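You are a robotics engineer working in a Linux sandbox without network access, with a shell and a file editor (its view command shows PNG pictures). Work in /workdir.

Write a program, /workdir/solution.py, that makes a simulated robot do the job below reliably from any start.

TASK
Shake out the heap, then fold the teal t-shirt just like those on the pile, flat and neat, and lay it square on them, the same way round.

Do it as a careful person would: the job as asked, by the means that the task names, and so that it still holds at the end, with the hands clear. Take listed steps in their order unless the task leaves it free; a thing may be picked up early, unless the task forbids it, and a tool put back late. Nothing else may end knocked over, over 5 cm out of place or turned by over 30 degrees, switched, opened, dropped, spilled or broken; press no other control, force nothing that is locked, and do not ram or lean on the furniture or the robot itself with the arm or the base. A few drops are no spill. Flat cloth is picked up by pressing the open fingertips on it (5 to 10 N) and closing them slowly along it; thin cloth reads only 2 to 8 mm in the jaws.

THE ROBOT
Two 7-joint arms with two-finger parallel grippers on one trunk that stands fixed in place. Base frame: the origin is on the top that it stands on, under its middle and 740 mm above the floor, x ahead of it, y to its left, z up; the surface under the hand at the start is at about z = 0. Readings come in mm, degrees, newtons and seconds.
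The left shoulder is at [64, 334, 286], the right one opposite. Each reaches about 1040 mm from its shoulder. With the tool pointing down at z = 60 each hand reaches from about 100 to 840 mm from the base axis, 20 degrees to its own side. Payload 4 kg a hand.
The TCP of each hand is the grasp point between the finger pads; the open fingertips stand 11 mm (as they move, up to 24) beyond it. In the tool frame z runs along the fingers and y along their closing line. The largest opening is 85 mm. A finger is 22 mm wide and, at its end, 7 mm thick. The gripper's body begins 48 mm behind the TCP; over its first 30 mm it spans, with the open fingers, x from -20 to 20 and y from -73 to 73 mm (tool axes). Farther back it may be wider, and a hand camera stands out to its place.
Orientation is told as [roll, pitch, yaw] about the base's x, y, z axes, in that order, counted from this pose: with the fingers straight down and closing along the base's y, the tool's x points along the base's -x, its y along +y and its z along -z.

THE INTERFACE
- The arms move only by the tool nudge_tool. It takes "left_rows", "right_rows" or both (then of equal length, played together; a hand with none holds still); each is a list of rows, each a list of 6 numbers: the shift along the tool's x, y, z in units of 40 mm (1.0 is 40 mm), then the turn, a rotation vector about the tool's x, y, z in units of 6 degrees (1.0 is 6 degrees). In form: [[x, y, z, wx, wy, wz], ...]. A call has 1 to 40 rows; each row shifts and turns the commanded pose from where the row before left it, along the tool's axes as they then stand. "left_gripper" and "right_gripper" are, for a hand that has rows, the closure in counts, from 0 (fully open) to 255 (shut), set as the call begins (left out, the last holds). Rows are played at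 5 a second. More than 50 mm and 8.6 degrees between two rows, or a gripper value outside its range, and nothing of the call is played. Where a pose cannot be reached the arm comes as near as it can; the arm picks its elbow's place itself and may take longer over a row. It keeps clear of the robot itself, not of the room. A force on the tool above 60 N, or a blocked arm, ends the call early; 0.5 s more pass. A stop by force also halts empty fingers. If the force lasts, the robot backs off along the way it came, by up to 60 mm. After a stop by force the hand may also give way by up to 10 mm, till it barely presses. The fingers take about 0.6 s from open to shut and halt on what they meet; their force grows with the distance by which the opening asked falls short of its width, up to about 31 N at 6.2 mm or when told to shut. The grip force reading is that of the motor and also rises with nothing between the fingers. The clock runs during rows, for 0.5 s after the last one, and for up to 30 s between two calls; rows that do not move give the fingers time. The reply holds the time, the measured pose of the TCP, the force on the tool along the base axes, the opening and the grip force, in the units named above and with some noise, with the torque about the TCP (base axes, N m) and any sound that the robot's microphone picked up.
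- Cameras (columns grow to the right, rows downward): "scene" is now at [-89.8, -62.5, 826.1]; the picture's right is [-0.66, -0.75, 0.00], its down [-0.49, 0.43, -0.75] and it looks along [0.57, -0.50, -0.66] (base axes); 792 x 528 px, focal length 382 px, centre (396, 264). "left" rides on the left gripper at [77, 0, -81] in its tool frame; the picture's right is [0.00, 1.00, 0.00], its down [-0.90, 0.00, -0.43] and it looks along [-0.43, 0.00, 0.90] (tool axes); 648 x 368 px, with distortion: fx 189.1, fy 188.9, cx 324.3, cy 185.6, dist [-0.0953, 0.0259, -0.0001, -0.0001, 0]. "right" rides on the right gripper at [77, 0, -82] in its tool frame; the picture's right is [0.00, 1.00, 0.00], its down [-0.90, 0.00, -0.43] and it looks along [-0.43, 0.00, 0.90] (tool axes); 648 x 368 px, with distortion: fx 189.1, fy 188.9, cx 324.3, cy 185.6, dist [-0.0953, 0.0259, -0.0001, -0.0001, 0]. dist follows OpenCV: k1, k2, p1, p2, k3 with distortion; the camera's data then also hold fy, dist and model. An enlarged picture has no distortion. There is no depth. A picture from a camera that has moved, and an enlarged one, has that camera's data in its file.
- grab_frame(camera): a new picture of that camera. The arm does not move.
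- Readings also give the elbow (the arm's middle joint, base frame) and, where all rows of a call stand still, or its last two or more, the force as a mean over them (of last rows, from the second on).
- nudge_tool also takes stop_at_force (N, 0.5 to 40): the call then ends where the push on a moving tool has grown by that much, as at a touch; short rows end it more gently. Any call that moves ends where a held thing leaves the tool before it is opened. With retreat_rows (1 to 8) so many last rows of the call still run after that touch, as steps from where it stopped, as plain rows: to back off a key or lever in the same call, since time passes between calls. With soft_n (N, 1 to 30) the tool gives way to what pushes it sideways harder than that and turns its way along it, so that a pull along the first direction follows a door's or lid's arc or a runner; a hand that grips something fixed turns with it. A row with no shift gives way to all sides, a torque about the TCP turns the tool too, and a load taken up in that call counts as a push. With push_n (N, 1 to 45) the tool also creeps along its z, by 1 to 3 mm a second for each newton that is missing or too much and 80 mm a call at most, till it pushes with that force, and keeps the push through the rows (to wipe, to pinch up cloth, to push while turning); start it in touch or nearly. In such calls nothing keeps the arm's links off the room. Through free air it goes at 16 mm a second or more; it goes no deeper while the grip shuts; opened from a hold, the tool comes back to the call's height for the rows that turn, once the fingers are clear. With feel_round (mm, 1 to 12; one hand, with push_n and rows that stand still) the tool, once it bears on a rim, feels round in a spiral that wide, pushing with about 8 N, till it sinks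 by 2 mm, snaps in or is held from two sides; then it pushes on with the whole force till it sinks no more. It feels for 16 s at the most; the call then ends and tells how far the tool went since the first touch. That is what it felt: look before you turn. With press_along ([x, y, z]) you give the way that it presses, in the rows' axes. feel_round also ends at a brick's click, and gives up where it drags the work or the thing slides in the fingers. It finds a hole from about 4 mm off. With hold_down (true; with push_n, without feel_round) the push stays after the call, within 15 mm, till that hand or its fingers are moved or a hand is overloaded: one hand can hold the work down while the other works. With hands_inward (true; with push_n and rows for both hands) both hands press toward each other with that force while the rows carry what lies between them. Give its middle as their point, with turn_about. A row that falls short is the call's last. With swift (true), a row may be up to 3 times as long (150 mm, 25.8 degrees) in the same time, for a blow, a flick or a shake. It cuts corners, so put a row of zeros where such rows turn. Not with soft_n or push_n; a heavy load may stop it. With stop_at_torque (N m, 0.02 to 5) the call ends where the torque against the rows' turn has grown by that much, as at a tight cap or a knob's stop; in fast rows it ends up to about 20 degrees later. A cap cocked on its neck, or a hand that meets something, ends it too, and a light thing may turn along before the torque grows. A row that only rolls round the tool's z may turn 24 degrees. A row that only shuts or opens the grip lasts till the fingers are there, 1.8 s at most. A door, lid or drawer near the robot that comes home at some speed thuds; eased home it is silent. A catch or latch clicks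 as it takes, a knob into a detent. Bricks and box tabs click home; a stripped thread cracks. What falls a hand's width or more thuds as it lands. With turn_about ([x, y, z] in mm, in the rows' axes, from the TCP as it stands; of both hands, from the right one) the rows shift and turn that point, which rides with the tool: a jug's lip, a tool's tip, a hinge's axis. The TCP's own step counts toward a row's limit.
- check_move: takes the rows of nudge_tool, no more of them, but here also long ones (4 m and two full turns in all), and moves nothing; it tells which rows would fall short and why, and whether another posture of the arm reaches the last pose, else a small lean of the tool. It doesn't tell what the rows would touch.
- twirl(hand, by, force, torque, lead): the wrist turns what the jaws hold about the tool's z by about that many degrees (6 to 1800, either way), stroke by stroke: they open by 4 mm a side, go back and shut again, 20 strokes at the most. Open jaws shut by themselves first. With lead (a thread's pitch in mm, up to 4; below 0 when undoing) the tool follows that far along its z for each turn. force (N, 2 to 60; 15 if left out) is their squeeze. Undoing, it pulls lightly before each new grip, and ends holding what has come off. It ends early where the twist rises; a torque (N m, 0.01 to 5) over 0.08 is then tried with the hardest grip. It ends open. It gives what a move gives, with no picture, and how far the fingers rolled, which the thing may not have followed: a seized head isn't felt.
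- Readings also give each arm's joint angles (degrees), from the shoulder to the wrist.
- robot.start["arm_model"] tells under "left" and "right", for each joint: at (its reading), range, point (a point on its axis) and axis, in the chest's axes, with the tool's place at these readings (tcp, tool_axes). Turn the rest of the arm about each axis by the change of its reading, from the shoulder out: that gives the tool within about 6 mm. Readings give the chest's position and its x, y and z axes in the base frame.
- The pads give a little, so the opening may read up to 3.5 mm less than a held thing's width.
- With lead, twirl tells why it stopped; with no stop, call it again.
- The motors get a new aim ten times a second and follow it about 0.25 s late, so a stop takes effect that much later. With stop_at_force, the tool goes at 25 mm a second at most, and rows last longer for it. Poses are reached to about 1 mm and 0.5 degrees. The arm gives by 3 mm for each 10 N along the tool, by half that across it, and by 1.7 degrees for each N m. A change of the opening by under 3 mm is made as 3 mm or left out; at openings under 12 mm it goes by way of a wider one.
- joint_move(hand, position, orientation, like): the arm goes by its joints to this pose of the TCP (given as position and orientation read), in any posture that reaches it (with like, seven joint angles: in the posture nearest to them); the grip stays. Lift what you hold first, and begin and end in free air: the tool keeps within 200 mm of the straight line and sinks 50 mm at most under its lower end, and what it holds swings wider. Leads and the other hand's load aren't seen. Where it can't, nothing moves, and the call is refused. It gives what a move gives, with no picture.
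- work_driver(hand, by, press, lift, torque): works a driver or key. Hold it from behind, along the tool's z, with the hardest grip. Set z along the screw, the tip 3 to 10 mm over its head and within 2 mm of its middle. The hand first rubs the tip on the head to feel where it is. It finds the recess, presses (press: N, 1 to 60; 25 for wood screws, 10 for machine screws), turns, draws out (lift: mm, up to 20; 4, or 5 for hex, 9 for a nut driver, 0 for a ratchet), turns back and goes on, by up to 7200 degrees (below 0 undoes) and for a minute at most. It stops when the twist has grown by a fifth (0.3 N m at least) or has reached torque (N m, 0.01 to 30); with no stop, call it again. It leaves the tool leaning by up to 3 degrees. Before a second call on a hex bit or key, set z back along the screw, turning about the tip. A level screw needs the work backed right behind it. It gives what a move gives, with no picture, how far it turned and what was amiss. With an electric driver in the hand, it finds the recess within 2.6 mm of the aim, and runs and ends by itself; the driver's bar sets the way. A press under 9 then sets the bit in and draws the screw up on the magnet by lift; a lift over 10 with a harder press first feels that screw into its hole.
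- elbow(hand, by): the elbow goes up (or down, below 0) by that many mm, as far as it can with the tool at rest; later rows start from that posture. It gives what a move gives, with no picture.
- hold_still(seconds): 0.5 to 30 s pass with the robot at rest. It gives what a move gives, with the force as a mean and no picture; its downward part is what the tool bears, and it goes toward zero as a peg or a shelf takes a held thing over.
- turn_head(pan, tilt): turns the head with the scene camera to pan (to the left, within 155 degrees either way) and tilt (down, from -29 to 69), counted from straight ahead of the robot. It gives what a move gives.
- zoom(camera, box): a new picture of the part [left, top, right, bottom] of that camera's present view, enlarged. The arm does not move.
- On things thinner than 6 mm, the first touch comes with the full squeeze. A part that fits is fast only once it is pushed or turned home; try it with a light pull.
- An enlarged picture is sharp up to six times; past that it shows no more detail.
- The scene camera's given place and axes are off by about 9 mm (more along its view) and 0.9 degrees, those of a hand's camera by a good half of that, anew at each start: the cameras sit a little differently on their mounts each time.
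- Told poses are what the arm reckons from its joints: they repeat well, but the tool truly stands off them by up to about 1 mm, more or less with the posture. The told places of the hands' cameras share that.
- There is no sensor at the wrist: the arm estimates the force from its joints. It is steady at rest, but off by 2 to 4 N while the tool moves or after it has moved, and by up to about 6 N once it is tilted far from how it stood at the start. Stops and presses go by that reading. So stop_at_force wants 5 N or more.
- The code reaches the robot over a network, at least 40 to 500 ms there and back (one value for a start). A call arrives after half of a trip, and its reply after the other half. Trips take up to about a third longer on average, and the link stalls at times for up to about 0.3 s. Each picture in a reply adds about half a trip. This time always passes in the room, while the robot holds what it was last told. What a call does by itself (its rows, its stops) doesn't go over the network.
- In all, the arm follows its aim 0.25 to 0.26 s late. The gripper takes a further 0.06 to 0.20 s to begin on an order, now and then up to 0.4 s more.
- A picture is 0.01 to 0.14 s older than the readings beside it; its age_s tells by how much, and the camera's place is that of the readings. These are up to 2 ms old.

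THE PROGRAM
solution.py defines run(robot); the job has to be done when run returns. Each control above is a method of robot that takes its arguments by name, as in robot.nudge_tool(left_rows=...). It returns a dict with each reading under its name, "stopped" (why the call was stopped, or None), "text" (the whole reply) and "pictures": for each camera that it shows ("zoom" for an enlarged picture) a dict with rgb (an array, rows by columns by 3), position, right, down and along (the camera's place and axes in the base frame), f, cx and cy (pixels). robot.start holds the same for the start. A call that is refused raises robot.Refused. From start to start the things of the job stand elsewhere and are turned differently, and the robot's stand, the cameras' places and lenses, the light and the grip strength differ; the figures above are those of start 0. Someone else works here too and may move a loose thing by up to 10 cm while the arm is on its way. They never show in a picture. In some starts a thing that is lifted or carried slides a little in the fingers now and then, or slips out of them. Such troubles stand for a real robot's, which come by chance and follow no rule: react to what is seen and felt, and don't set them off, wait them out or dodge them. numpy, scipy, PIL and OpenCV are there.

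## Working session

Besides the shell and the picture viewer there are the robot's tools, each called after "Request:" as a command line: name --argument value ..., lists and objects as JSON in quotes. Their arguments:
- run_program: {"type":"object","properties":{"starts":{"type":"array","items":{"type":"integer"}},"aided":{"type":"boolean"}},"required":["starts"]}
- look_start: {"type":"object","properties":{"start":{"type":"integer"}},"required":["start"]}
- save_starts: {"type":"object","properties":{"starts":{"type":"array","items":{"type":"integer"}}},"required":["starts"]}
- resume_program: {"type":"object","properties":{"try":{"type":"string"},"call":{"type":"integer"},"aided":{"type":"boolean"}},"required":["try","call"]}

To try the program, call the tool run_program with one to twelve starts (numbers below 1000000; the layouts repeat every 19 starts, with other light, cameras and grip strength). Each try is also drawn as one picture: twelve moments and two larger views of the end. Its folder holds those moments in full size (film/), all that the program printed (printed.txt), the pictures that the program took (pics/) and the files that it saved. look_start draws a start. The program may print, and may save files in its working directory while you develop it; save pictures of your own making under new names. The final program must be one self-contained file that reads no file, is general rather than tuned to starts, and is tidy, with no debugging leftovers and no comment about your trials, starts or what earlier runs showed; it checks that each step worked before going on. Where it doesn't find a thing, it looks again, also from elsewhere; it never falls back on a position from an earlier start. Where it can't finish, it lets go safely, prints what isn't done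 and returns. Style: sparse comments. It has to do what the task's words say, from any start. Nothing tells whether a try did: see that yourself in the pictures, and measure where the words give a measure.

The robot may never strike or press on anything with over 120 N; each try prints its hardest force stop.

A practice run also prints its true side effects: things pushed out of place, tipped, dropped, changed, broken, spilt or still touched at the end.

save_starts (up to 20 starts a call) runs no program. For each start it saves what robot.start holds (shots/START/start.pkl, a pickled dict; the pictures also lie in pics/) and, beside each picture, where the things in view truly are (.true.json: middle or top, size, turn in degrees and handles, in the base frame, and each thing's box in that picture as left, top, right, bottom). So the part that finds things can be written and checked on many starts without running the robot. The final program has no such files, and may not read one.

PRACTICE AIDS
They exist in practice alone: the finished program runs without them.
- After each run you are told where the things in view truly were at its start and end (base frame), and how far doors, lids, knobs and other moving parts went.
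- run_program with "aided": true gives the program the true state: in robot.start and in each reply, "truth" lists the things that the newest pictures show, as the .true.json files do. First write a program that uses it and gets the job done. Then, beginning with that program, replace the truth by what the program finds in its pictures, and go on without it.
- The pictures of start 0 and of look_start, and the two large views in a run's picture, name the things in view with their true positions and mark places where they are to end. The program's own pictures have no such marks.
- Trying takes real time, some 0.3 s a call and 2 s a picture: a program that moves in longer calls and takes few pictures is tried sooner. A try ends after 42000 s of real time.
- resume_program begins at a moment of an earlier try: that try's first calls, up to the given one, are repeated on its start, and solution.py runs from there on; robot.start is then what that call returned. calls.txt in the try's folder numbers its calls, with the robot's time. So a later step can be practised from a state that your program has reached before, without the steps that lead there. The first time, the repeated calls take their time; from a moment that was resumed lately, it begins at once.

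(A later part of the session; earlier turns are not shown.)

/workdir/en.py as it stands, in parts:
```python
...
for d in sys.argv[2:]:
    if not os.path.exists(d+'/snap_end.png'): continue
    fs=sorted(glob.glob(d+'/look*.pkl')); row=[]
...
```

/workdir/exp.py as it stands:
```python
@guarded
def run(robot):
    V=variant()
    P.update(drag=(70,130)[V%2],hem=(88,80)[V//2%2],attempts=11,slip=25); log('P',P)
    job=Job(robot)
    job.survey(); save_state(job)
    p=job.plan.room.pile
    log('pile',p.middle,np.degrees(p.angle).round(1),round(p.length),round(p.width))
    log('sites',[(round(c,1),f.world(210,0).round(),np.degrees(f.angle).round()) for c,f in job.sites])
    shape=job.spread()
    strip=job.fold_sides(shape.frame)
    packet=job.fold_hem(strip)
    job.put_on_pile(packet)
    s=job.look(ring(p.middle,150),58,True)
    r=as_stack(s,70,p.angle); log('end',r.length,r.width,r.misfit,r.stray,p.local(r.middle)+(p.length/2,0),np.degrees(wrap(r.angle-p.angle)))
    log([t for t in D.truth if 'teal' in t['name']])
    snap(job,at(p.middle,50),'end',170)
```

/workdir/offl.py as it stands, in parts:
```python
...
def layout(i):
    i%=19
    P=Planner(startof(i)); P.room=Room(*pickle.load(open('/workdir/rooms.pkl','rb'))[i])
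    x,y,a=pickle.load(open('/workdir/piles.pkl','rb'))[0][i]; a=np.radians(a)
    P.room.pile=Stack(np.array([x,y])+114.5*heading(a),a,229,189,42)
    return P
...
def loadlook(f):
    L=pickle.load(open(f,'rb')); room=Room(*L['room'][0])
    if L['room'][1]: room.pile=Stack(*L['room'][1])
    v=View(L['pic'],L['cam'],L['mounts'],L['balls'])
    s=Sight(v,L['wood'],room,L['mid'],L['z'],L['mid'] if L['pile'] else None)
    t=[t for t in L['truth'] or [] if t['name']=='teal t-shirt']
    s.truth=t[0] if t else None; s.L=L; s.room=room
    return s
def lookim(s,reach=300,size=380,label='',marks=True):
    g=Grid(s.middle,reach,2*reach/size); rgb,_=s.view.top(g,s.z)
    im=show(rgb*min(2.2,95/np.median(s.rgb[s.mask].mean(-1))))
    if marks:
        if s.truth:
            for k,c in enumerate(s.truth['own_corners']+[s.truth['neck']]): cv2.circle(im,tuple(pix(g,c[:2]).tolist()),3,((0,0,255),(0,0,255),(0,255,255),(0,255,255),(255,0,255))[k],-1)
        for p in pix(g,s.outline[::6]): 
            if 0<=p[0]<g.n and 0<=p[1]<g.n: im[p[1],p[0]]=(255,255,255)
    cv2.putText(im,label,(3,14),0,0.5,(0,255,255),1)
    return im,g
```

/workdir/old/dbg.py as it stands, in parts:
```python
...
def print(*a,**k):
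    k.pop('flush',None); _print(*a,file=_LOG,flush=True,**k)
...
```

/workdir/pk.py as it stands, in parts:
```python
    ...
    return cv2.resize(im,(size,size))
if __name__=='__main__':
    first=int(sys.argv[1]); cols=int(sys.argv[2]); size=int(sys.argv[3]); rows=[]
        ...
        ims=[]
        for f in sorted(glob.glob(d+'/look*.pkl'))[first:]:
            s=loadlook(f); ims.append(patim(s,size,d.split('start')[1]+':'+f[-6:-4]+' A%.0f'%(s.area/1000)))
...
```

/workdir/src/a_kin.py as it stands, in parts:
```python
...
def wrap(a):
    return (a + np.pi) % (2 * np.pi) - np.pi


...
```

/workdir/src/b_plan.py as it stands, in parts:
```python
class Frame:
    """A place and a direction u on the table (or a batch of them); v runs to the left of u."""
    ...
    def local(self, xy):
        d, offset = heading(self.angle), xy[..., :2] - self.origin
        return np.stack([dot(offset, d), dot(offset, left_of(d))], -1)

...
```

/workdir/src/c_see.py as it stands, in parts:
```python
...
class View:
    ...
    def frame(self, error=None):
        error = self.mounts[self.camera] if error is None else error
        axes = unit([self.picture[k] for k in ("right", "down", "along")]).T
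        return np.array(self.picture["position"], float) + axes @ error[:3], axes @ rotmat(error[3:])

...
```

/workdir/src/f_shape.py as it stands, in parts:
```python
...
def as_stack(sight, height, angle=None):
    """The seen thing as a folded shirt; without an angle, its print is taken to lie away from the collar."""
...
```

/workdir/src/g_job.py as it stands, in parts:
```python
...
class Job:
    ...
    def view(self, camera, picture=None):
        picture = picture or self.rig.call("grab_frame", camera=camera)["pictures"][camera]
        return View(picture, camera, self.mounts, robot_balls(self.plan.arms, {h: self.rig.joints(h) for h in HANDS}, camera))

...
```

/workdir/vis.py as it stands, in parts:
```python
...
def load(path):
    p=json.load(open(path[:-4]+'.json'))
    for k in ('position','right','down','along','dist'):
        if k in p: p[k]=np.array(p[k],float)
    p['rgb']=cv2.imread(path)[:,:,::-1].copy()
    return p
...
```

```bash
cd /workdir && cat > fin.py <<'EOF'
from offl import *
import sys
def report(d,f=None):
    f=f or sorted(glob.glob(d+'/look*.pkl'))[-1]
    L=pickle.load(open(f,'rb')); T=L['truth']
    t=[t for t in T if t['name']=='teal t-shirt'][0]
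    P=[t for t in T if 'folded' in t['name']]
    x,y,a=pickle.load(open('/workdir/piles.pkl','rb'))[0][int(d.split('start')[1])%19]
    F=Frame((x,y),np.radians(a)); c=F.local(np.array(t['corners'])); o=np.array(t['own_corners'])
    print(d[5:],'corners',c.round().astype(int).tolist(),'hem',np.c_[F.local(o[:2]),o[:2,2]].round().astype(int).tolist(),'neck',F.local(np.array(t['neck'])).round(),'top',t['top_z'],'mid',F.local(np.array(t['centre'])).round())
    return T
if __name__=='__main__':
    for d in sys.argv[1:]:
        if os.path.exists(d+'/snap_end.png'): T=report(d)
EOF
python3 fin.py runs/030*; python3 - <<'EOF'
import json,glob
S=set()
for f in glob.glob('/workdir/shots/*/pics/*.true.json'):
    J=json.load(open(f)); J=J if isinstance(J,list) else J.get('things',[])
    for t in J:
        if 'folded' in t['name']: S.add(tuple(t['size'])); last=t
print(S,last)
EOF
grep -h " pile \[" runs/030*/log.txt runs/028*/log.txt | awk '{printf "%s x %s, ", $(NF-1), $NF}'; tail -1 runs/030_start4/log.txt | cut -c1-900
```

```text
030_start1 corners [[-124, 83], [-125, -89], [95, -87], [85, 89]] hem [[24, 65, 62], [42, -69, 47]] neck [94. -0.] top 78.0 mid [-28.  -5.]
030_start10 corners [[-113, 74], [-108, -106], [84, -129], [87, 72]] hem [[64, 38, 46], [46, -129, 13]] neck [ 98. -16.] top 80.0 mid [-19. -24.]
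030_start14 corners [[-141, 69], [-142, -103], [73, -90], [71, 74]] hem [[28, 81, 2], [21, -122, 45]] neck [ 78. -20.] top 77.0 mid [-45.  -9.]
030_start15 corners [[-107, -91], [107, -97], [96, 73], [-102, 63]] hem [[77, 9, 47], [78, -42, 48]] neck [109. -25.] top 76.0 mid [-11. -13.]
030_start18 corners [[-119, 84], [-112, -87], [97, -92], [86, 85]] hem [[49, 71, 48], [51, -51, 55]] neck [93. -2.] top 77.0 mid [-23.  -1.]
030_start3 corners [[-154, 60], [-133, -95], [67, -107], [52, 99]] hem [[27, 49, 51], [44, -56, 47]] neck [74.  3.] top 78.0 mid [-46.  -8.]
030_start4 corners [[-125, -79], [89, -86], [87, 78], [-123, 90]] hem [[36, 81, 61], [45, -52, 49]] neck [93. -1.] top 78.0 mid [-33.   3.]
{(189.0, 229.0, 21.0)} {'name': 'folded teal t-shirt', 'centre': [201.0, -44.0, 10.0], 'size': [189.0, 229.0, 21.0], 'yaw': 131.0, 'tilt': 0, 'foot_top_z': [-2.0, 22.0], 'box': [245, -36, 326, 74]}
215 x 175, 215 x 175, 215 x 175, 213 x 174, 213 x 173, 214 x 175, 214 x 174, 215 x 175, 215 x 174, 215 x 175, 217 x 176, 214 x 174, 214 x 175, 215 x 175, 214 x 175, 215 x 174, 214 x 174, 214 x 175, 215 x 174, 215 x 175, 215 x 176, 217 x 175, 213 x 172, 215 x 175,  2017 [{'name': 'teal t-shirt', 'centre': [419.0, -45.0, 55.0], 'corners': [[540.0, -22.0, 67.0], [360.0, 95.0, 43.0], [277.0, -47.0, 46.0], [451.0, -166.0, 68.0]], 'top_z': 78.0, 'own_corners': [[319.0, -76.0, 61.0], [380.0, 43.0, 49.0], [373.0, -36.0, 62.0], [421.0, -9.0, 50.0]], 'lies_open': 0.3, 'neck': [313.0, 24.0, 43.0]}, {'name': 'folded teal t-shirt', 'centre': [392.0, -25.0, 31.0], 'size': [189.0, 229.0, 21.0], 'yaw': 59.0, 'tilt': 0, 'foot_top_z': [21.0, 42.0]}, {'name': 'folded teal t-shirt', 'centre': [384.0, -28.0, 10.0], 'size': [189.0, 229.0, 21.0], 'yaw': 56.0, 'tilt': 0, 'foot_top_z': [-2.0, 22.0]}]
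```

```bash
cd /workdir && cat > t_pile.py <<'EOF'
from offl import *
PL=pickle.load(open('piles.pkl','rb'))[0]
for d in sorted(glob.glob('runs/030*')+glob.glob('runs/028*')):
    i=int(d.split('start')[1])%19; x,y,a=PL[i]; F=Frame((x,y),np.radians(a))
    s=loadlook(d+'/look03.pkl'); r=as_stack(s,42)
    ink=s.grid.xy[s.ink]; l=F.local(ink)
    print(d[5:],s.view.camera[0],'outline',F.local(r.middle),'%.1f'%np.degrees(wrap(r.angle-F.angle)),'ink',l.mean(0),np.percentile(l,[1,99],axis=0).T.ravel(),'eye',F.local(s.view.frame()[0]).round())
EOF
python3 t_pile.py
```

```text
028_start0 l outline [-1.   4.1] 0.4 ink [-48.    4.1] [-92.1  -4.8 -46.7  55.9] eye [-20.   7.]
028_start1 l outline [1.7 1.4] -0.4 ink [-45.5   1.7] [-89.6  -1.1 -49.2  53.8] eye [16. 10.]
028_start10 r outline [ 1.8 -2.4] 0.6 ink [-43.5  -2.5] [-88.2  -0.1 -53.3  49.1] eye [-12.   4.]
028_start12 r outline [-1.9  4. ] 0.0 ink [-49.3   4.6] [-93.2  -4.5 -47.4  56.7] eye [-8. -3.]
028_start14 l outline [ -8.9 -34.9] 1.4 ink [-55.9 -35.8] [-99.9 -12.6 -87.7  15.4] eye [ -3. -29.]
028_start15 l outline [14.4 -6.1] -1.4 ink [-32.9  -4.6] [-76.9  11.6 -55.8  48.6] eye [-8.  5.]
028_start2 l outline [  7.2 -11.5] 3.3 ink [-41.4 -13.3] [-86.2   3.8 -67.5  37.9] eye [ -5. -30.]
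028_start3 l outline [-17.9   1.1] 5.1 ink [-64.9  -3.1] [-111.7  -21.3  -56.8   46.9] eye [-0. -7.]
028_start4 r outline [-2.6  1.5] -0.4 ink [-49.4   1.5] [-93.7  -4.7 -49.8  53.8] eye [-30.  19.]
028_start5 l outline [ 2.1 -1.9] -2.1 ink [-46.9   1. ] [-90.6  -1.  -50.3  54.4] eye [ 6. -1.]
028_start7 l outline [-0.4 -1.3] -0.1 ink [-47.7   0. ] [-91.2  -3.6 -50.8  52.7] eye [  3. -26.]
028_start8 l outline [ -2.8 -12.3] -2.7 ink [-50.5  -9.4] [-94.9  -6.6 -59.   45.1] eye [ 27. -13.]
030_start0 l outline [-0.2  4.4] 0.4 ink [-47.6   4.3] [-91.6  -4.3 -47.5  55.8] eye [ 8. 21.]
030_start1 l outline [0.6 1.2] -0.4 ink [-46.1   1.4] [-90.   -2.3 -49.5  53.7] eye [-7. 10.]
030_start10 l outline [ 3.8 -2. ] 0.6 ink [-41.8  -2.3] [-87.1   0.6 -52.2  48.7] eye [14. 13.]
030_start12 l outline [-1.3  1.4] -0.1 ink [-48.5   1.6] [-92.2  -4.8 -49.2  54.1] eye [-7.  5.]
030_start14 l outline [-10.5 -35. ] 1.3 ink [-57.5 -35.5] [-101.2  -14.2  -87.1   15.8] eye [-16. -47.]
030_start15 l outline [13.4 -8.7] -1.6 ink [-33.3  -7.7] [-77.5  11.  -58.3  45.7] eye [-5. 13.]
030_start18 l outline [ 0.  -0.4] -0.4 ink [-45.3   0.7] [-89.6  -3.7 -49.4  52.6] eye [-13. -25.]
030_start2 l outline [ 5.6 -8.9] 3.2 ink [-43.2 -11.6] [-87.8   1.5 -66.   39. ] eye [-3.  0.]
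030_start3 l outline [-19.7  -0.8] 5.2 ink [-66.3  -5.3] [-113.1  -22.7  -59.1   44.3] eye [-1. -6.]
030_start4 l outline [-1.3  1.3] -0.3 ink [-48.2   1.6] [-92.5  -4.2 -49.7  53.9] eye [-10.   3.]
030_start5 l outline [-1.1 -1.5] -2.0 ink [-50.4   0.9] [-94.4  -4.2 -50.   56.2] eye [ -2. -11.]
030_start7 r outline [ 0.5 -0.5] -0.5 ink [-47.6  -0.2] [-91.2  -2.5 -51.5  52. ] eye [15.  8.]
```

```bash
cd /workdir && wc -l src/*.py dbg.py exp.py && cat src/g_job.py
```

```text
  194 src/a_kin.py
  363 src/b_plan.py
  208 src/c_see.py
  236 src/d_moves.py
  196 src/e_rig.py
  135 src/f_shape.py
  267 src/g_job.py
   97 dbg.py
   17 exp.py
 1713 total


PILE_HEIGHT = 42.0
ROUGH = (60, 35, 9)


class Job:
    def __init__(self, robot):
        self.rig = Rig(robot)
        self.plan = self.rig.plan
        self.mounts = {camera: np.zeros(6) for camera in ("scene",) + HANDS}
        self.wood, self.close_views = {}, []
        self.size = np.array([229.0, 189.0])

    def view(self, camera, picture=None):
        picture = picture or self.rig.call("grab_frame", camera=camera)["pictures"][camera]
        return View(picture, camera, self.mounts, robot_balls(self.plan.arms, {h: self.rig.joints(h) for h in HANDS}, camera))

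    def learn_wood(self, view):
        grid = Grid(view.frame()[0], 600, 6.0)
        rgb, seen = view.top(grid)
        tint, where = tints(rgb), seen & (self.plan.room.inside(grid.xy) > 20)
        if where.sum() > 500:
            self.wood[view.camera] = wood_tint(tint, where)
        return self.wood[view.camera]

    def look_round(self):
        """Finds the table with the head's camera; the head turns back only as far as the walls leave room."""
        def glance(pan):
            self.rig.call("turn_head", pan=pan, tilt=62)
            return self.view("scene")

        views = [self.view("scene", self.rig.robot.start["pictures"]["scene"])] + [glance(pan) for pan in (-70, 0, 70)]
        room = find_table(views)
        for side in (1, -1):
            pans = side * np.arange(70, 146, 5)
            front = heading(np.radians(pans))
            free = np.minimum(*[room.from_wall(HEAD[:2] + 105 * front + s * 45 * left_of(front)) for s in (1, -1)]) > 20
            far = pans[max(np.cumprod(free).sum() - 1, 0)]
            if abs(far) > 100:
                views.append(glance(int(far)))
        self.rig.call("turn_head", pan=0, tilt=62)
        return views

    def teal_places(self, views):
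        grid = Grid((0, 0), 1100, 6.0)
        teal = sum(is_teal(tints(v.top(grid, 20)[0]), self.learn_wood(v)) for v in views) * (self.plan.room.inside(grid.xy) > 0) > 0
        _, _, stats, centres = cv2.connectedComponentsWithStats(cv2.morphologyEx(teal.astype(np.uint8), cv2.MORPH_OPEN, disc(1)))
        return [grid.origin + grid.cell * c[::-1] for s, c in zip(stats[1:], centres[1:]) if s[cv2.CC_STAT_AREA] * grid.cell ** 2 > 3000]

    def overlook(self, points, hands=HANDS):
        """Brings a hand's camera over the points; gives its picture."""
        rig, points = self.rig, at(points, 0)
        for cost, q, eye, hand in sorted((self.plan.viewpoint(h, rig.joints(h), points) + (h,) for h in hands), key=lambda o: o[0]):
            other = OTHER[hand]
            try:
                rig.arrange({hand: q, other: self.plan.aside(other, rig.joints(other), self.plan.arms[hand].balls(q)[None], (eye, points))})
            except Failed:
                continue
            return self.view(hand)
        raise Failed("no camera could be brought over the table")

    def enlarge(self, view, points):
        uv, (h, w) = view.project(points), view.rgb.shape[:2]
        low, high = np.maximum(uv.min(0) - 14, 0), np.minimum(uv.max(0) + 14, (w, h))
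        box = [int(c) for c in np.r_[low, high]]
        return self.view(view.camera, self.rig.call("zoom", camera=view.camera, box=box)["pictures"]["zoom"])

    def look(self, points, z, pile=False, hands=HANDS):
        """The shirt (or the pile), expected within the points, from above."""
        for _ in range(3):
            wide = self.overlook(points, hands)
            wood, middle = self.learn_wood(wide), points.mean(0)
            rough = Sight(wide, wood, self.plan.room, middle, z, middle if pile else None, 600, 4.0)
            points = dense(rough.outline, 40)
            if norm(rough.middle - wide.frame()[0][:2]) < 230 and rough.blind.mean() < 0.3:
                break
        close = self.enlarge(wide, at(rough.outline, z))
        self.close_views.append(close)
        return Sight(close, wood, self.plan.room, rough.middle, z, rough.middle if pile else None)

    def survey(self):
        views = self.look_round()
        self.plan.room = find_table(views)
        calibrate(views, self.plan.room, self.mounts)
        self.plan.room = room = find_table(views)
        sights = [self.look(ring(place, 150), PILE_HEIGHT, True) for place in self.teal_places(views)]
        if len(sights) < 2:
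            raise Failed("the heap and the pile were not both found")
        fits = [as_stack(s, PILE_HEIGHT) for s in sights]
        order = np.argsort([fit.misfit + 10 * (s.inked < 1000) for s, fit in zip(sights, fits)])
        room.pile, heap = fits[order[0]], sights[order[1]]
        self.sites = best_sites(self.plan, heap.middle)
        bare = self.sites[0][1].world(200, 0)
        for hand in HANDS:
            try:
                wide = self.overlook(ring(bare, 200), [hand])
            except Failed:
                continue
            self.learn_wood(wide)
            self.close_views.append(self.enlarge(wide, at(ring(bare, 260), 0)))
        calibrate(views + self.close_views, room, self.mounts)
        self.find_pile()
        self.find(heap.middle, 150, 15)

    def find_pile(self):
        room = self.plan.room
        room.pile = as_stack(self.look(ring(room.pile.middle, 150), PILE_HEIGHT, True), PILE_HEIGHT)

    def find(self, middle, reach=260, z=8):
        self.sight = self.look(ring(middle, reach), z)

    def choose(self, options):
        """The best plan among options (cost, goals) that the arms can follow, or None."""
        best = best_of(self.plan, sorted(options, key=lambda o: o[0]))
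        return best if best and best.fault == 0 else None

    def connect(self, ways, drop):
        """The best plan that joins one of the ways (cost, first keys, last keys) through the air."""
        ways = sorted(ways, key=lambda w: w[0] + 0.5 * float(self.plan.strain(w[1]) + self.plan.strain(w[2])) + wringing(*w[1:]))
        return self.choose([(cost + 0.3 * strain, goals) for cost, start, end in ways[:5] for strain, goals in bridges(self.plan, start, end, drop)])

    def carry(self, ways, drop, jaws):
        """Takes the shirt along one of the ways and looks at it again. False if there is no way."""
        plan = self.connect(ways, drop)
        if plan:
            last = len(next(iter(ways[0][2].values())))
            done = self.rig.perform(plan, jaws, -last)
            self.find(np.mean([s.tips[-5:, :2] for s in plan.values()], (0, 1)) if done else self.sight.middle)
        return bool(plan)

    def trail(self):
        """Lifts the shirt by a tip, shakes it and trails it out on the table."""
        plan, ways = self.plan, []
        for hand in HANDS:
            lines = trail_lines(plan, hand, self.sites[0][1])
            for point, inward, share in self.sight.tips():
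                key = Key(at(point + 16 * inward, 0), bearing(inward) + np.pi / 2, ROUGH)
                start = {hand: taking(key) + [Key(at(point + 50 * inward, 330), key.yaw, FREE, 300.0)]}
                ways += [(cost + 12 * share + plan.rng.random(), start, {hand: trailing(line)}) for cost, line in lines]
        return self.carry(ways, 500, 45)

    def stretch(self):
        """Lifts the shirt by two far tips and lays it down between them."""
        tips = self.sight.tips()
        a, b = min(itertools.product(tips, tips), key=lambda t: 10 * (t[0][2] + t[1][2]) - norm(t[0][0] - t[1][0]) / 40)
        span, across = norm(a[0] - b[0]) - 30, bearing(a[0] - b[0]) + np.pi / 2
        if span < 340:
            return False
        keys, ways = [Key(at(p + 16 * inward, 0), bearing(inward) + np.pi / 2, ROUGH) for p, inward, _ in (a, b)], []
        for pair in PAIRS:
            for cost, place in spread_places(self.plan, pair, span, self.sites[0][1]):
                ways += [(cost, {h: taking(k) + [Key(at(k.tip, 260), across + np.pi * round((k.yaw - across) / np.pi), LOOSE, 300.0)] for h, k in zip(hands, keys)},
                          both(pair, lambda s: spreading(place, s, span))) for hands in PAIRS]
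        return self.carry(ways, 350, 45)

    def hang(self, frame, grips, flip):
        """Lifts the shirt by two points (u, v) of its frame, so that it hangs out, and lays it on a site, turned over or not."""
        way = left_of(grips[1] - grips[0])
        edge = Frame(grips.mean(0), bearing(way * np.sign(way @ ((230, 0) - grips[0]))))
        hold, mirror = frame.moved(*edge.origin, edge.angle), -1 if flip else 1
        span, drop = norm(way) + 3, edge.local(Pattern.EDGE)[:, 0].max() + 12
        points = dict(zip(np.sign(edge.local(grips)[:, 1]), frame.world(*grips.T)))
        landing = (Pattern.EDGE[::8] + 60 * heading(edge.angle)) * (1, mirror)
        ways = []
        for cost, site in self.sites:
            place = site.moved(edge.origin[0], mirror * edge.origin[1], mirror * edge.angle)
            ways += [(0.5 * (cost + crowding(self.plan, site, landing, -80, 10, 10)), both(pair, lambda s: lifting(hold, points[s], s, span, drop)),
                      both(pair[::mirror], lambda s: laying(place, s, span, drop))) for pair in PAIRS]
        return self.carry(ways, drop, 40)

    def rehang(self, shape, tried):
        """Hangs the shirt by the edge that leaves its flaws free to fall out."""
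        flap, holds, hems = shape.flaw(lambda u, v: u > 400) > 35, {}, []
        for s in (1, -1):
            (corner, hem), (_, sleeve) = self.sight.corners(shape.frame, s)
            if norm(corner - OUTLINE[1] * (1, s)) < 50:
                hems.append(hem)
                if norm(hem - sleeve) > 220:
                    holds[s] = min(shape.flaw(lambda u, v: v * s > 120) / 15, 3) + 2 * flap, [hem, sleeve]
        if len(hems) == 2:
            holds[0] = 1.0 if flap else 4.0, hems
        face = -1 if shape.face_up else 1
        options = [(cost + 2.0 * (flip != shape.face_up) + 0.5 * flip + 1.2 * tried[-3:].count(edge * face), edge, flip)
                   for edge, (cost, _) in holds.items() for flip in (False, True)]
        for _, edge, flip in sorted(options):
            if self.hang(shape.frame, np.array(holds[edge][1]), flip):
                tried.append(edge * face)
                return True
        return False

    def spread(self):
        """Shakes the shirt out till it lies flat, face down, where it can be folded."""
        tried, last = [], None
        for attempt in range(P.get('attempts', 30)):
            shape = Pattern(self.sight) if self.sight.area > 75000 else None
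            if shape and shape.match > 0.38:
                roomy = crowding(self.plan, shape.frame, Pattern.EDGE[::6], -5, 10, 0) < 1
                if last and roomy and not shape.face_up and shape.flaw() < 20 + 2 * max(len(tried) - 3, 0):
                    return shape
                if self.rehang(shape, tried):
                    last = self.rehang
                    continue
            moves = [self.stretch, self.trail] if last not in (None, self.stretch) else [self.trail, self.stretch]
            last = next((move for move in moves if move()), None)
        raise Failed("the shirt could not be spread out flat")

    def turn_in(self, frame, side, corners, height):
        """Folds corners (u, v, where v is to end) over, with both hands if the arms allow it, else only the last."""
        keys = [side_folding(frame, side, *corner, height) for corner in corners]
        for options in ([dict(zip(pair, keys)) for pair in PAIRS if len(keys) == 2], [{h: keys[-1]} for h in HANDS]):
            plan = self.choose([(0.3 * float(self.plan.strain(goals)), goals) for goals in options])
            if plan:
                return self.rig.perform(plan)
        raise Spoilt("a side is out of reach")

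    def fold_sides(self, frame):
        """Folds both sides in, a little further at the hem, which will lie hidden. Gives the strip."""
        line = half = np.array([P['hem'], self.size[1] / 2])
        known = Pattern.EDGE[Pattern.EDGE[:, 1] < 60]
        for side, height in ((1, 10), (-1, 20)):
            for attempt in range(5):
                corners = []
                for (point, (u, v)), limit, flat in zip(self.sight.corners(frame, side), line, (142, 232)):
                    if side * point[1] > limit + 28:
                        slack = (flat - side * v) / 2 if abs(flat - side * v) < 30 else 0
                        corners.append((u, side * v, 2 * limit + 25 - side * v - slack))
                if not corners or attempt == 4:
                    break
                self.turn_in(frame, side, corners, height)
                self.find(frame.world(210, 0))
                frame = self.sight.fit(frame, known)
            got = np.array([self.sight.side(frame, side, *zone) for zone in ((20, 130), (230, 360))])
            log('side', side, 'line', line, 'got', got)
            if corners or np.abs(got - line).max() > P.get('slip', 18):
                raise Spoilt("a side did not fold straight")
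            line = half - (got - half) / 2
            known = np.vstack([known[known[:, 1] > -60], dense(np.stack([(75, 295), got], -1))])
        return as_stack(self.sight, 20, frame.angle)

    def fold_hem(self, strip):
        """Folds the hem up toward the collar. Gives the folded shirt, which lies face down."""
        sides = [self.sight.side(strip.fold, s, 10, 70) for s in (1, -1)]
        hem, end = strip.fold.moved(0, (sides[0] - sides[1]) / 2), 2 * (strip.length - P.get('length', 224)) - 58
        log('strip', strip.length, strip.width, strip.misfit, strip.stray, 'sides', sides, 'end', end)
        ways = [both(pair, lambda s: hem_folding(hem, s, sum(sides) - 44, end)) for pair in PAIRS]
        for attempt in range(2):
            plan = self.choose([(0.3 * float(self.plan.strain(goals)), goals) for goals in ways])
            if plan:
                self.rig.perform(plan)
                self.find(strip.world(-110, 0), 200, 18)
                packet = as_stack(self.sight, 35, strip.angle)
                log('packet', packet.length, packet.width, packet.misfit, packet.stray)
                if np.abs(np.array([packet.length, packet.width]) - self.size).max() < 30 and packet.stray < 20:
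                    return packet
                break
        raise Spoilt("the hem did not fold up neatly")

    def put_on_pile(self, packet):
        """Lifts the folded shirt by its fold and lays it on the pile, face up."""
        self.find_pile()
        pile, span = self.plan.room.pile, packet.width - 46
        goal = pile.fold.moved((pile.length - packet.length) / 2)
        plan = self.connect([(0, *turning_over(pair, packet.fold, goal, pile.height, span)) for pair in PAIRS] * 2, 230)
        if not plan:
            raise Spoilt("the pile is out of reach")
        return self.rig.perform(plan, P['jaws'], -5)
```

```bash
cd /workdir && cat src/d_moves.py src/e_rig.py
```

```text
LENGTH, WIDTH, SLEEVE = 420.0, 314.0, np.array([320.0, 249.0])
OUTLINE = np.array([(0, 0), (0, 156), (253, 160), (245, 201), SLEEVE, (378, 150), (402, 100), (424, 50), (415, 20), (414, 0)], float)
PAIRS = (HANDS, HANDS[::-1])
CARRY = (10, 55, 28)
P = dict(inset=8, drag=70, hem=86, jaws=44)


def both(pair, keys):
    """Goals from keys(side): the pair's first hand works on the side v > 0."""
    return {hand: keys(side) for hand, side in zip(pair, (1, -1))}


def above(key, rise=100.0):
    return Key(key.tip + rise * UP, key.yaw)


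def taking(key):
    return [above(key), key]


def leaving(key):
    return [key, above(key)]


def folding(start, end, yaw, height, rise=0.8):
    """Keys that take an edge at start and turn it over to end."""
    keys = []
    for t, play in zip(np.linspace(0, np.pi, 7), (PINCH, None, None, CARRY, None, None, PINCH)):
        z = rise * norm(end - start) / 2 * np.sin(t) + height * t / np.pi
        keys.append(Key(at(start + (end - start) * (1 - np.cos(t)) / 2, z), yaw, play))
    return [above(keys[0])] + keys + [above(keys[-1])]


def laying(place, side, span, drop):
    """Keys that lay down what hangs by drop from two points; they end astride the place, with the cloth along its u."""
    v = side * span / 2
    return ([place.key(drop + 70, v, drop + 10, 90, LOOSE), place.key(0.62 * drop, v, 0.5 * drop, 90, LOOSE), place.key(70, v, 45, 90)]
            + leaving(place.key(0, v, 8, 90, SET_DOWN)))


def lifting(hold, point, side, span, drop):
    u, v = hold.local(point)
    return taking(hold.key(u, v, -1, 90, (25, 35, 9))) + [hold.key(u + 15, v, 90, 90), hold.key(120, side * span / 2, 0.9 * drop, 90, LOOSE, 300.0)]


def hem_laying(site, side):
    return laying(site.moved(12), side, WIDTH - 30, LENGTH)


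def trailing(line):
    shakes = [line.key(u, 0, z, 90, None, 520.0) for u, z in ((70, 440), (-50, 500), (70, 440), (-50, 500))]
    return [line.key(0, 0, 500, 90, FREE)] + shakes + [line.key(20, 0, 440, 90, LOOSE), line.key(280, 0, 190, 90, LOOSE, 300.0), line.key(440, 0, 50, 90)] + leaving(line.key(530, 0, 15, 90, SET_DOWN))


def spreading(place, side, span):
    v = side * span / 2
    return [place.key(330, v, 400, 90, LOOSE), place.key(400, v, 320, 90), place.key(280, v, 210, 90, LOOSE), place.key(110, v, 70, 90)] + leaving(place.key(0, v, 15, 90, (60, 50, 30)))


def side_folding(frame, side, u, v, end, height):
    return folding(frame.world(u, side * v), frame.world(u, side * end), frame.angle + np.pi * (side < 0), height)


def hem_folding(hem, side, span=130, end=345):
    return folding(hem.world(12, side * span / 2), hem.world(end, side * span / 2), hem.angle + np.pi / 2, 22)


def picking_up(fold, side, span=140):
    v = side * span / 2
    return taking(fold.key(P['inset'], v, 0, 90, PINCH)) + [fold.key(40, v, 110, 90), fold.key(150, v, 300, 90, LOOSE)]


def putting_down(fold, side, floor, span=140):
    v = side * span / 2
    return [fold.key(225 + P['drag'], v, floor + 250, 90, LOOSE), fold.key(110 + 0.7 * P['drag'], v, floor + 120, 90, None, 150.0),
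            fold.key(45, v, floor + 45, 90, None, 130.0), fold.key(6, v, floor + 16, 90, SET_DOWN, 100.0), fold.key(-10, v, floor + 115, 90)]


def turning_over(pair, fold, goal, floor, span=140):
    """The two ends of the way of a folded shirt that is taken at its fold and laid on its other face."""
    return both(pair, lambda s: picking_up(fold, s, span)), both(pair[::-1], lambda s: putting_down(goal, s, floor, span))


def crowding(plan, frame, points, edge=15.0, pile=25.0, robot=15.0):
    """How badly points (u, v) of a batch of frames come too near the table's edge, the pile or the robot's feet."""
    u, v = np.asarray(points, float).T
    xy = Frame(frame.origin[..., None, :], frame.angle[..., None]).world(u, v)
    return (excess(edge - plan.room.inside(xy), 15) + excess(pile - plan.room.from_pile(xy), 15) + excess(robot - plan.from_robot(xy), 15)).max(-1)


def patch(u0, u1, v):
    return [(a, b) for a in np.linspace(u0, u1, int((u1 - u0) / 55) + 2) for b in np.linspace(-v, v, int(v / 27) + 2)]


def search(plan, cost, low, high, count=6, size=1500):
    """A few well-spread points between low and high where cost (of a batch) is small."""
    low, high = np.array(low, float), np.array(high, float)
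    x = plan.rng.random((size, len(low)))
    for noise in (0.05, 0.025, 0.012, 0.005, None):
        c = cost(low + x * (high - low))
        seeds = []
        for i in np.argsort(c):
            if not seeds or np.abs(x[seeds] - x[i]).max(-1).min() > 0.06:
                seeds.append(i)
                if len(seeds) >= (count if noise is None else 4 * count):
                    break
        if noise is None:
            return [(c[i], low + x[i] * (high - low)) for i in seeds]
        x = np.vstack([x[seeds], np.clip(np.repeat(x[seeds], size // (8 * count), 0) + plan.rng.normal(0, noise, (len(seeds) * (size // (8 * count)), len(low))), 0, 1)])


def brushing(plan, goals, drop):
    """How badly cloth that hangs drop mm from the tips comes near the robot or leaves the table."""
    lines = [steps([3] * (len(keys) - 1)) @ np.stack(np.broadcast_arrays(*[k.tip for k in keys]), -2) for keys in goals.values()]
    tips = np.concatenate([lines[0] * t + lines[-1] * (1 - t) for t in np.linspace(0, 1, 4 * len(lines) - 3)], -2)
    xy, top = tips[..., :2], tips[..., 2]
    post = [np.stack([POST[1, 0] / POST[1, 2] * np.maximum(z, 0), 0 * z], -1) for z in (top, top - drop)]
    near = np.min([segment_distance(xy, *post) - 30] + [norm(xy - arm.shoulder[:2]) - 55 for arm in plan.arms.values()], 0)
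    return (excess(70 - near, 40) + excess(40 - plan.room.inside(xy), 80)).max(-1)


def bridge(starts, ends, x, long_way=False):
    """Joins two sets of keys by a bow; x holds its bulge (x, y, z) and extra turn at the middle."""
    a, b = np.array([k[-1].tip for k in starts.values()]), np.array([ends[h][0].tip for h in starts])
    da, db = a[0] - a[-1], b[0] - b[-1]
    turn = wrap(bearing(db) - bearing(da))
    turn -= 2 * np.pi * np.sign(turn) * long_way
    goals = {}
    for h, side in zip(starts, (0.5, -0.5)):
        first, last = starts[h][-1].yaw, ends[h][0].yaw
        fix = np.pi * round((first + turn - last) / np.pi)
        keys = []
        for t in (0.25, 0.5, 0.75):
            bow = 4 * t * (1 - t)
            line = at(heading(bearing(da) + t * turn + bow * x[..., 3]) * (norm(da) * (1 - t) + norm(db) * t), 0)
            play = (LOOSE if len(starts) == 2 else FREE) if t == 0.5 or abs(turn) > 1.5 else None
            keys.append(Key(a.mean(0) * (1 - t) + b.mean(0) * t + bow * x[..., :3] + side * line, first + t * (last + fix - first) + bow * x[..., 3], play, 300.0))
        goals[h] = starts[h] + keys + [Key(k.tip, k.yaw + fix, k.play, k.speed) for k in ends[h]]
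    return goals


def bridges(plan, starts, ends, drop, count=2):
    """The most promising ways from the keys starts to the keys ends, with their strain."""
    inner = {h: [Key(k[-1].tip, k[-1].yaw, LOOSE)] for h, k in starts.items()}, {h: [Key(k[0].tip, k[0].yaw, LOOSE)] for h, k in ends.items()}
    found = []
    for long_way in (False, True)[:len(starts)]:
        def cost(x):
            goals = bridge(*inner, x, long_way)
            return plan.strain(goals) + brushing(plan, goals, drop) + norm(x / (300, 300, 150, 1.2)) ** 2 + 2 * long_way
        found += [(c, bridge(starts, ends, x, long_way)) for c, x in search(plan, cost, (-500, -500, 0, -1), (500, 500, 120, 1), count, 200)]
    return sorted(found, key=lambda f: f[0])[:count]


def best_of(plan, options, enough=1.0):
    """Solves options (extra cost, goals) in their order till one is good enough."""
    best = None
    for extra, goals in options:
        if best and best.total < extra:
            continue
        solved = plan.solve(goals)
        solved.total = solved.cost + extra + 100 * (solved.fault > 0)
        if best is None or solved.total < best.total:
            best = solved
        if best.total < extra + enough:
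            break
    return best


def ring(middle, radius):
    return middle[:2] + radius * heading(np.arange(12) * np.pi / 6)


def wringing(starts, ends):
    """Cost of how far the cloth is carried and turned between two sets of keys."""
    a, b = np.array([k[-1].tip for k in starts.values()]), np.array([ends[h][0].tip for h in starts])
    return float(norm(a.mean(0) - b.mean(0)) / 600 + excess(abs(wrap(bearing(a[0] - a[-1]) - bearing(b[0] - b[-1]))) - 0.8, 1.0))


def frames(plan, cost, middle, reach, count=3, size=900):
    """Frames within reach of middle where cost (of a batch of frames) is small."""
    found = search(plan, lambda x: cost(Frame(x[:, :2], x[:, 2])), np.r_[middle - reach, -3.3], np.r_[middle + reach, 3.3], count, size)
    return [(c, Frame(x[:2], x[2])) for c, x in found]


def easiest(plan, keys):
    return np.min([plan.strain(both(pair, keys)) for pair in PAIRS], 0)


def trail_lines(plan, hand, site):
    def cost(middle):
        line = middle.moved(-280)
        ends = easiest(plan, lambda s: taking(line.key(280 + 240 * s, 0, 0, 90, PINCH)))
        return (crowding(plan, line, patch(20, 550, 50), 60, 60, 50) + 0.5 * plan.strain({hand: trailing(line)}) + ends
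                + brushing(plan, {hand: trailing(line)[:6]}, 500) + (norm(middle.origin - site.world(210, 0)) / 250) ** 2)
    return [(c, f.moved(-280)) for c, f in frames(plan, cost, site.world(210, 0), 400, 2)]


def spread_places(plan, pair, span, site):
    def cost(middle):
        place = middle.moved(-160)
        goals = both(pair, lambda s: spreading(place, s, span))
        hem = easiest(plan, lambda s: taking(place.key(280, 140 * s, 0, 90, PINCH)))
        return (crowding(plan, place, patch(0, 60, span / 2 + 15) + patch(60, 340, 170), 40, 45, 35) + 0.5 * plan.strain(goals) + hem
                + 0.3 * brushing(plan, goals, 300) + (norm(middle.origin - site.world(210, 0)) / 250) ** 2)
    return [(c, f.moved(-160)) for c, f in frames(plan, cost, site.world(210, 0), 400, 2)]


def best_sites(plan, heap):
    """Places to fold the shirt at, with their cost, that all later steps can be done from."""
    pile = plan.room.pile
    shape = np.vstack([OUTLINE, OUTLINE * (1, -1), patch(0, 410, 150)])

    def cost(middle):
        site = middle.moved(-210)
        sides = sum(np.min([plan.strain({h: side_folding(site, s, u, v, 215 - v, 10)}) for h in HANDS], 0) for s in (1, -1) for u, v in (SLEEVE, (20, 145)))
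        across = excess(110 - segment_distance(POST_FOOT.mean(0), middle.origin, pile.middle), 60) + excess(110 - segment_distance(POST_FOOT.mean(0), middle.origin, heap), 110)
        return (crowding(plan, site, shape, 22, 40, 30) + 0.1 * crowding(plan, site, patch(420, 510, 150), -120, 0, 0) + across
                + 0.5 * (easiest(plan, lambda s: hem_laying(site, s)) + easiest(plan, lambda s: hem_folding(site, s)) + sides)
                + easiest(plan, lambda s: picking_up(middle, s)) + excess(np.abs(wrap(pile.angle - site.angle - np.pi)) - 1.2, 1.5))

    sites = []
    for c, middle in frames(plan, cost, np.zeros(2), 850, 12, 4000):
        site = middle.moved(-210)
        if len(sites) == 5 or any(norm(site.origin - s.origin) < 60 and abs(wrap(site.angle - s.angle)) < 0.3 for _, s in sites):
            continue
        tasks = [[(0, both(p, lambda s: keys(site, s))) for p in PAIRS] for keys in (hem_laying, hem_folding)]
        tasks.append([(0.1 * strain, goals) for p in PAIRS for strain, goals in
                      bridges(plan, *turning_over(p, site.moved(200), pile.fold, pile.height), 230, 1)])
        total = sum(best_of(plan, sorted(t, key=lambda o: float(plan.strain(o[1])))).total for t in tasks)
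        if total < 100:
            sites.append((c + total, site))
    if not sites:
        raise Failed("there is no room to fold the shirt")
    return sorted(sites, key=lambda s: s[0])


class Rig:
    """The robot, with the poses that its hands were last told."""

    def __init__(self, robot):
        self.robot = robot
        self.plan = Planner(robot.start)
        self.now = robot.start
        self.told = {h: self.pose(h) for h in HANDS}

    def pose(self, hand):
        return np.array(self.now[hand + "_position"], float), attitude(np.radians(self.now[hand + "_orientation"])[::-1])

    def joints(self, hand):
        return np.radians(self.now[hand + "_joint angles"])

    def tip(self, hand):
        return self.told[hand][0] + finger_offset(self.told[hand][1])

    def holds(self, hand):
        return 0.6 < self.now[hand + "_opening"] < 30

    def balls(self, hand):
        return self.plan.arms[hand].balls(self.joints(hand))

    def begin(self, hands):
        return {h: (self.joints(h), attitude_of(self.told[h][1])) for h in hands}

    def call(self, name, **arguments):
        reply = getattr(self.robot, name)(**arguments)
        if "left_position" in reply:
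            self.now = reply
        return reply

    def rows(self, hand, p, R):
        p, R = np.vstack([self.told[hand][0], p]), np.concatenate([self.told[hand][1][None], R])
        back = np.swapaxes(R[:-1], -1, -2)
        return np.hstack([(back @ np.diff(p, axis=0)[..., None])[..., 0] / 40, np.degrees(rotvec(back @ R[1:])) / 6])

    def play(self, poses, jaws=None, **options):
        """Plays poses (per hand, one a row). True if all were reached."""
        for i in range(0, len(next(iter(poses.values()))[0]), 40):
            part = {h: (p[i:i + 40], R[i:i + 40]) for h, (p, R) in poses.items()}
            rows = {h: self.rows(h, *part[h]) for h in part}
            arguments = {h + "_rows": r.round(5).tolist() for h, r in rows.items()}
            if any(norm(r[:, :3]).max() > 1.24 or norm(r[:, 3:]).max() > 1.42 for r in rows.values()):
                arguments["swift"] = True
            if jaws is not None:
                arguments.update({h + "_gripper": int(np.clip(round(255 - jaws * 3), 0, 255)) for h in part})
            reached = not self.call("nudge_tool", **arguments, **options)["stopped"]
            for h, (p, R) in part.items():
                here, axes = self.pose(h)
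                reached = reached and norm(here - p[-1]) < 15 and norm(rotvec(axes.T @ R[-1])) < 0.1
                self.told[h] = (p[-1], R[-1])
            if not reached:
                self.told.update({h: self.pose(h) for h in part})
                return False
        return True

    def sweep(self, ways, speed=230.0, **options):
        """Goes through finely spaced poses, with the hands in step."""
        spin_rate = np.clip(np.asarray(speed) / 28, 8, 16)
        times = np.max([np.maximum(norm(np.diff(p, axis=0)) * 5 / speed, np.degrees(norm(rotvec(np.swapaxes(R[:-1], -1, -2) @ R[1:]))) / spin_rate)
                        for p, R in ways.values()], 0)
        times = np.r_[0, np.cumsum(times + 1e-6)]
        n = int(np.ceil(times[-1]))
        s = np.interp(np.arange(1, n + 1) / n * times[-1], times, np.arange(len(times)))
        i = np.minimum(s.astype(int), len(times) - 2)
        f = (s - i)[:, None]
        return self.play({h: (p[i] * (1 - f) + p[i + 1] * f, R[i] @ rotmat(f * rotvec(np.swapaxes(R[i], -1, -2) @ R[i + 1])))
                          for h, (p, R) in ways.items()}, **options)

    def glide(self, goals, speed=230.0, **options):
        """Leads the fingertips through points; goals holds per hand the points and their attitudes (or None)."""
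        ways = {}
        for h, (tips, angles) in goals.items():
            tips, first = np.atleast_2d(tips), attitude_of(self.told[h][1])
            angles = np.tile(first, (len(tips), 1)) if angles is None else np.atleast_2d(angles)
            first[0] = angles[0, 0] + wrap(first[0] - angles[0, 0])
            along = steps([10] * len(tips))
            R = attitude(along @ np.vstack([first, angles]))
            ways[h] = along @ np.vstack([self.tip(h), tips]) - finger_offset(R), R
        return self.sweep(ways, np.repeat(np.broadcast_to(speed, len(tips)), 10), **options)

    def jaws(self, hands, opening, rows=3):
        creep = np.outer(np.arange(1, rows + 1) * 0.4, UP)
        return self.play({h: (self.told[h][0] + creep, np.tile(self.told[h][1], (rows, 1, 1))) for h in hands}, jaws=opening)

    def travel(self, hand, goal):
        """Takes a hand through free air to the posture goal."""
        arm = self.plan.arms[hand]
        for _ in range(2):
            stops = self.plan.route(hand, self.joints(hand), goal, self.balls(OTHER[hand]))
            for q in [] if stops is None else stops:
                p, R = arm.forward(q)[:2]
                try:
                    self.call("joint_move", hand=hand, position=p.tolist(), like=np.degrees(q).tolist(),
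                              orientation=np.degrees(attitude_of(R))[::-1].tolist())
                except self.robot.Refused:
                    break
                finally:
                    self.told[hand] = self.pose(hand)
                if np.degrees(np.abs(self.joints(hand) - q).max()) > 20:
                    break
            if np.degrees(np.abs(self.joints(hand) - goal).max()) <= 20 and norm(self.told[hand][0] - arm.forward(goal)[0]) < 15:
                return True
        return False

    def arrange(self, goals):
        """Takes the arms to their postures one by one; one makes way where the other is held up."""
        arms = self.plan.arms
        there = {h: np.abs(self.joints(h) - q).max() < 0.01 for h, q in goals.items()}
        for attempt in range(5):
            for h in sorted(goals, key=lambda h: -gap_between(arms[h].balls(goals[h]), self.balls(OTHER[h]))):
                there[h] = there[h] or self.travel(h, goals[h])
            if all(there.values()):
                return
            held_up = [h for h in goals if not there[h]][attempt % 2 - 1 if not any(there.values()) else 0]
            mover = held_up if attempt in (1, 3) else OTHER[held_up]
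            other = OTHER[mover]
            between = self.joints(other) + np.linspace(0, 1, 8)[:, None] * (goals[other] - self.joints(other))
            if self.travel(mover, self.plan.aside(mover, self.joints(mover), arms[other].balls(between), must=True)):
                there[mover] = False
        raise Failed("the arms found no way")

    def get_ready(self, plan):
        goals = {h: s.way[0] for h, s in plan.items()}
        for h, s in plan.items():
            if OTHER[h] not in goals:
                goals[OTHER[h]] = self.plan.aside(OTHER[h], self.joints(OTHER[h]), self.plan.arms[h].balls(s.way))
        self.arrange(goals)

    def pinch(self, plan, jaws):
        """Sets the fingers down at the second key and shuts them; an empty hand tries once more, further into the cloth."""
        self.get_ready(plan)
        hands = list(plan)
        for deeper in (0, 9):
            tips = {h: plan[h].tips[1] + at(deeper * heading(plan[h].keys[1].yaw - np.pi / 2), -deeper / 6) for h in hands}
            if not self.glide({h: (tips[h] + 30 * UP, plan[h].angles[1]) for h in hands}, 120.0, jaws=jaws + deeper):
                break
            self.glide({h: (tips[h], plan[h].angles[1]) for h in hands}, 40.0)
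            self.jaws(hands, 0)
            hands = [h for h in plan if not self.holds(h)]
            if not hands:
                return True
        self.let_go(plan, jaws)
        return False

    def lead(self, plan):
        """Carries on from the first key through the others, after a stop too. True if nothing stopped or slipped."""
        first = 1
        for attempt in range(3):
            ahead = plan.part(first, None)
            if not any(self.holds(h) for h in plan):
                break
            if self.glide({h: (s.tips, s.angles) for h, s in ahead.items()}, [k.speed for k in next(iter(ahead.values())).keys]):
                return attempt == 0 and all(self.holds(h) for h in plan)
            away = sum(norm(s.tips - self.tip(h)) for h, s in ahead.items())
            first += min(away.argmin() + 1, len(away) - 1)
        return False

    def solve_on(self, goals):
        """A plan that goes on from where the hands are to the keys after the first."""
        goals = {h: [Key(self.tip(h), keys[0].yaw, FREE)] + keys[1:] for h, keys in goals.items()}
        return self.plan.solve(goals, self.begin(goals), self.balls(OTHER[next(iter(goals))]))

    def revise(self, plan):
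        """The plan, or a better one if the elbows have drifted so that it would hit something."""
        fault = self.plan.foresee(plan, {h: self.joints(h) for h in plan}, self.balls(OTHER[next(iter(plan))]))
        for _ in range(3):
            if fault > 0:
                other = self.solve_on({h: s.keys for h, s in plan.items()})
                if other.fault < fault:
                    plan, fault = other, other.fault
        return plan

    def let_go(self, plan, opening=30):
        """Opens the fingers and draws them back, to the plan's last key if they are near it."""
        self.jaws(plan, opening)
        if all(norm(s.tips[-2] - self.tip(h)) < 20 for h, s in plan.items()):
            self.glide({h: (s.tips[-1], s.angles[-1]) for h, s in plan.items()})
        else:
            self.glide({h: (at(self.tip(h), max(self.tip(h)[2] + 1, 120)), None) for h in plan})

    def perform(self, plan, jaws=40, pause=None):
        """Pinches at the second key, carries to the last but one and lets go. True if all went as planned."""
        if not self.pinch(plan, jaws):
            return False
        plan, done = plan.part(1, None), True
        if pause:
            done = self.lead(plan.part(pause + 1))
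            plan = self.revise(plan.part(pause, None))
        done = self.lead(plan.part(-1)) and done
        self.let_go(plan)
        return done
```

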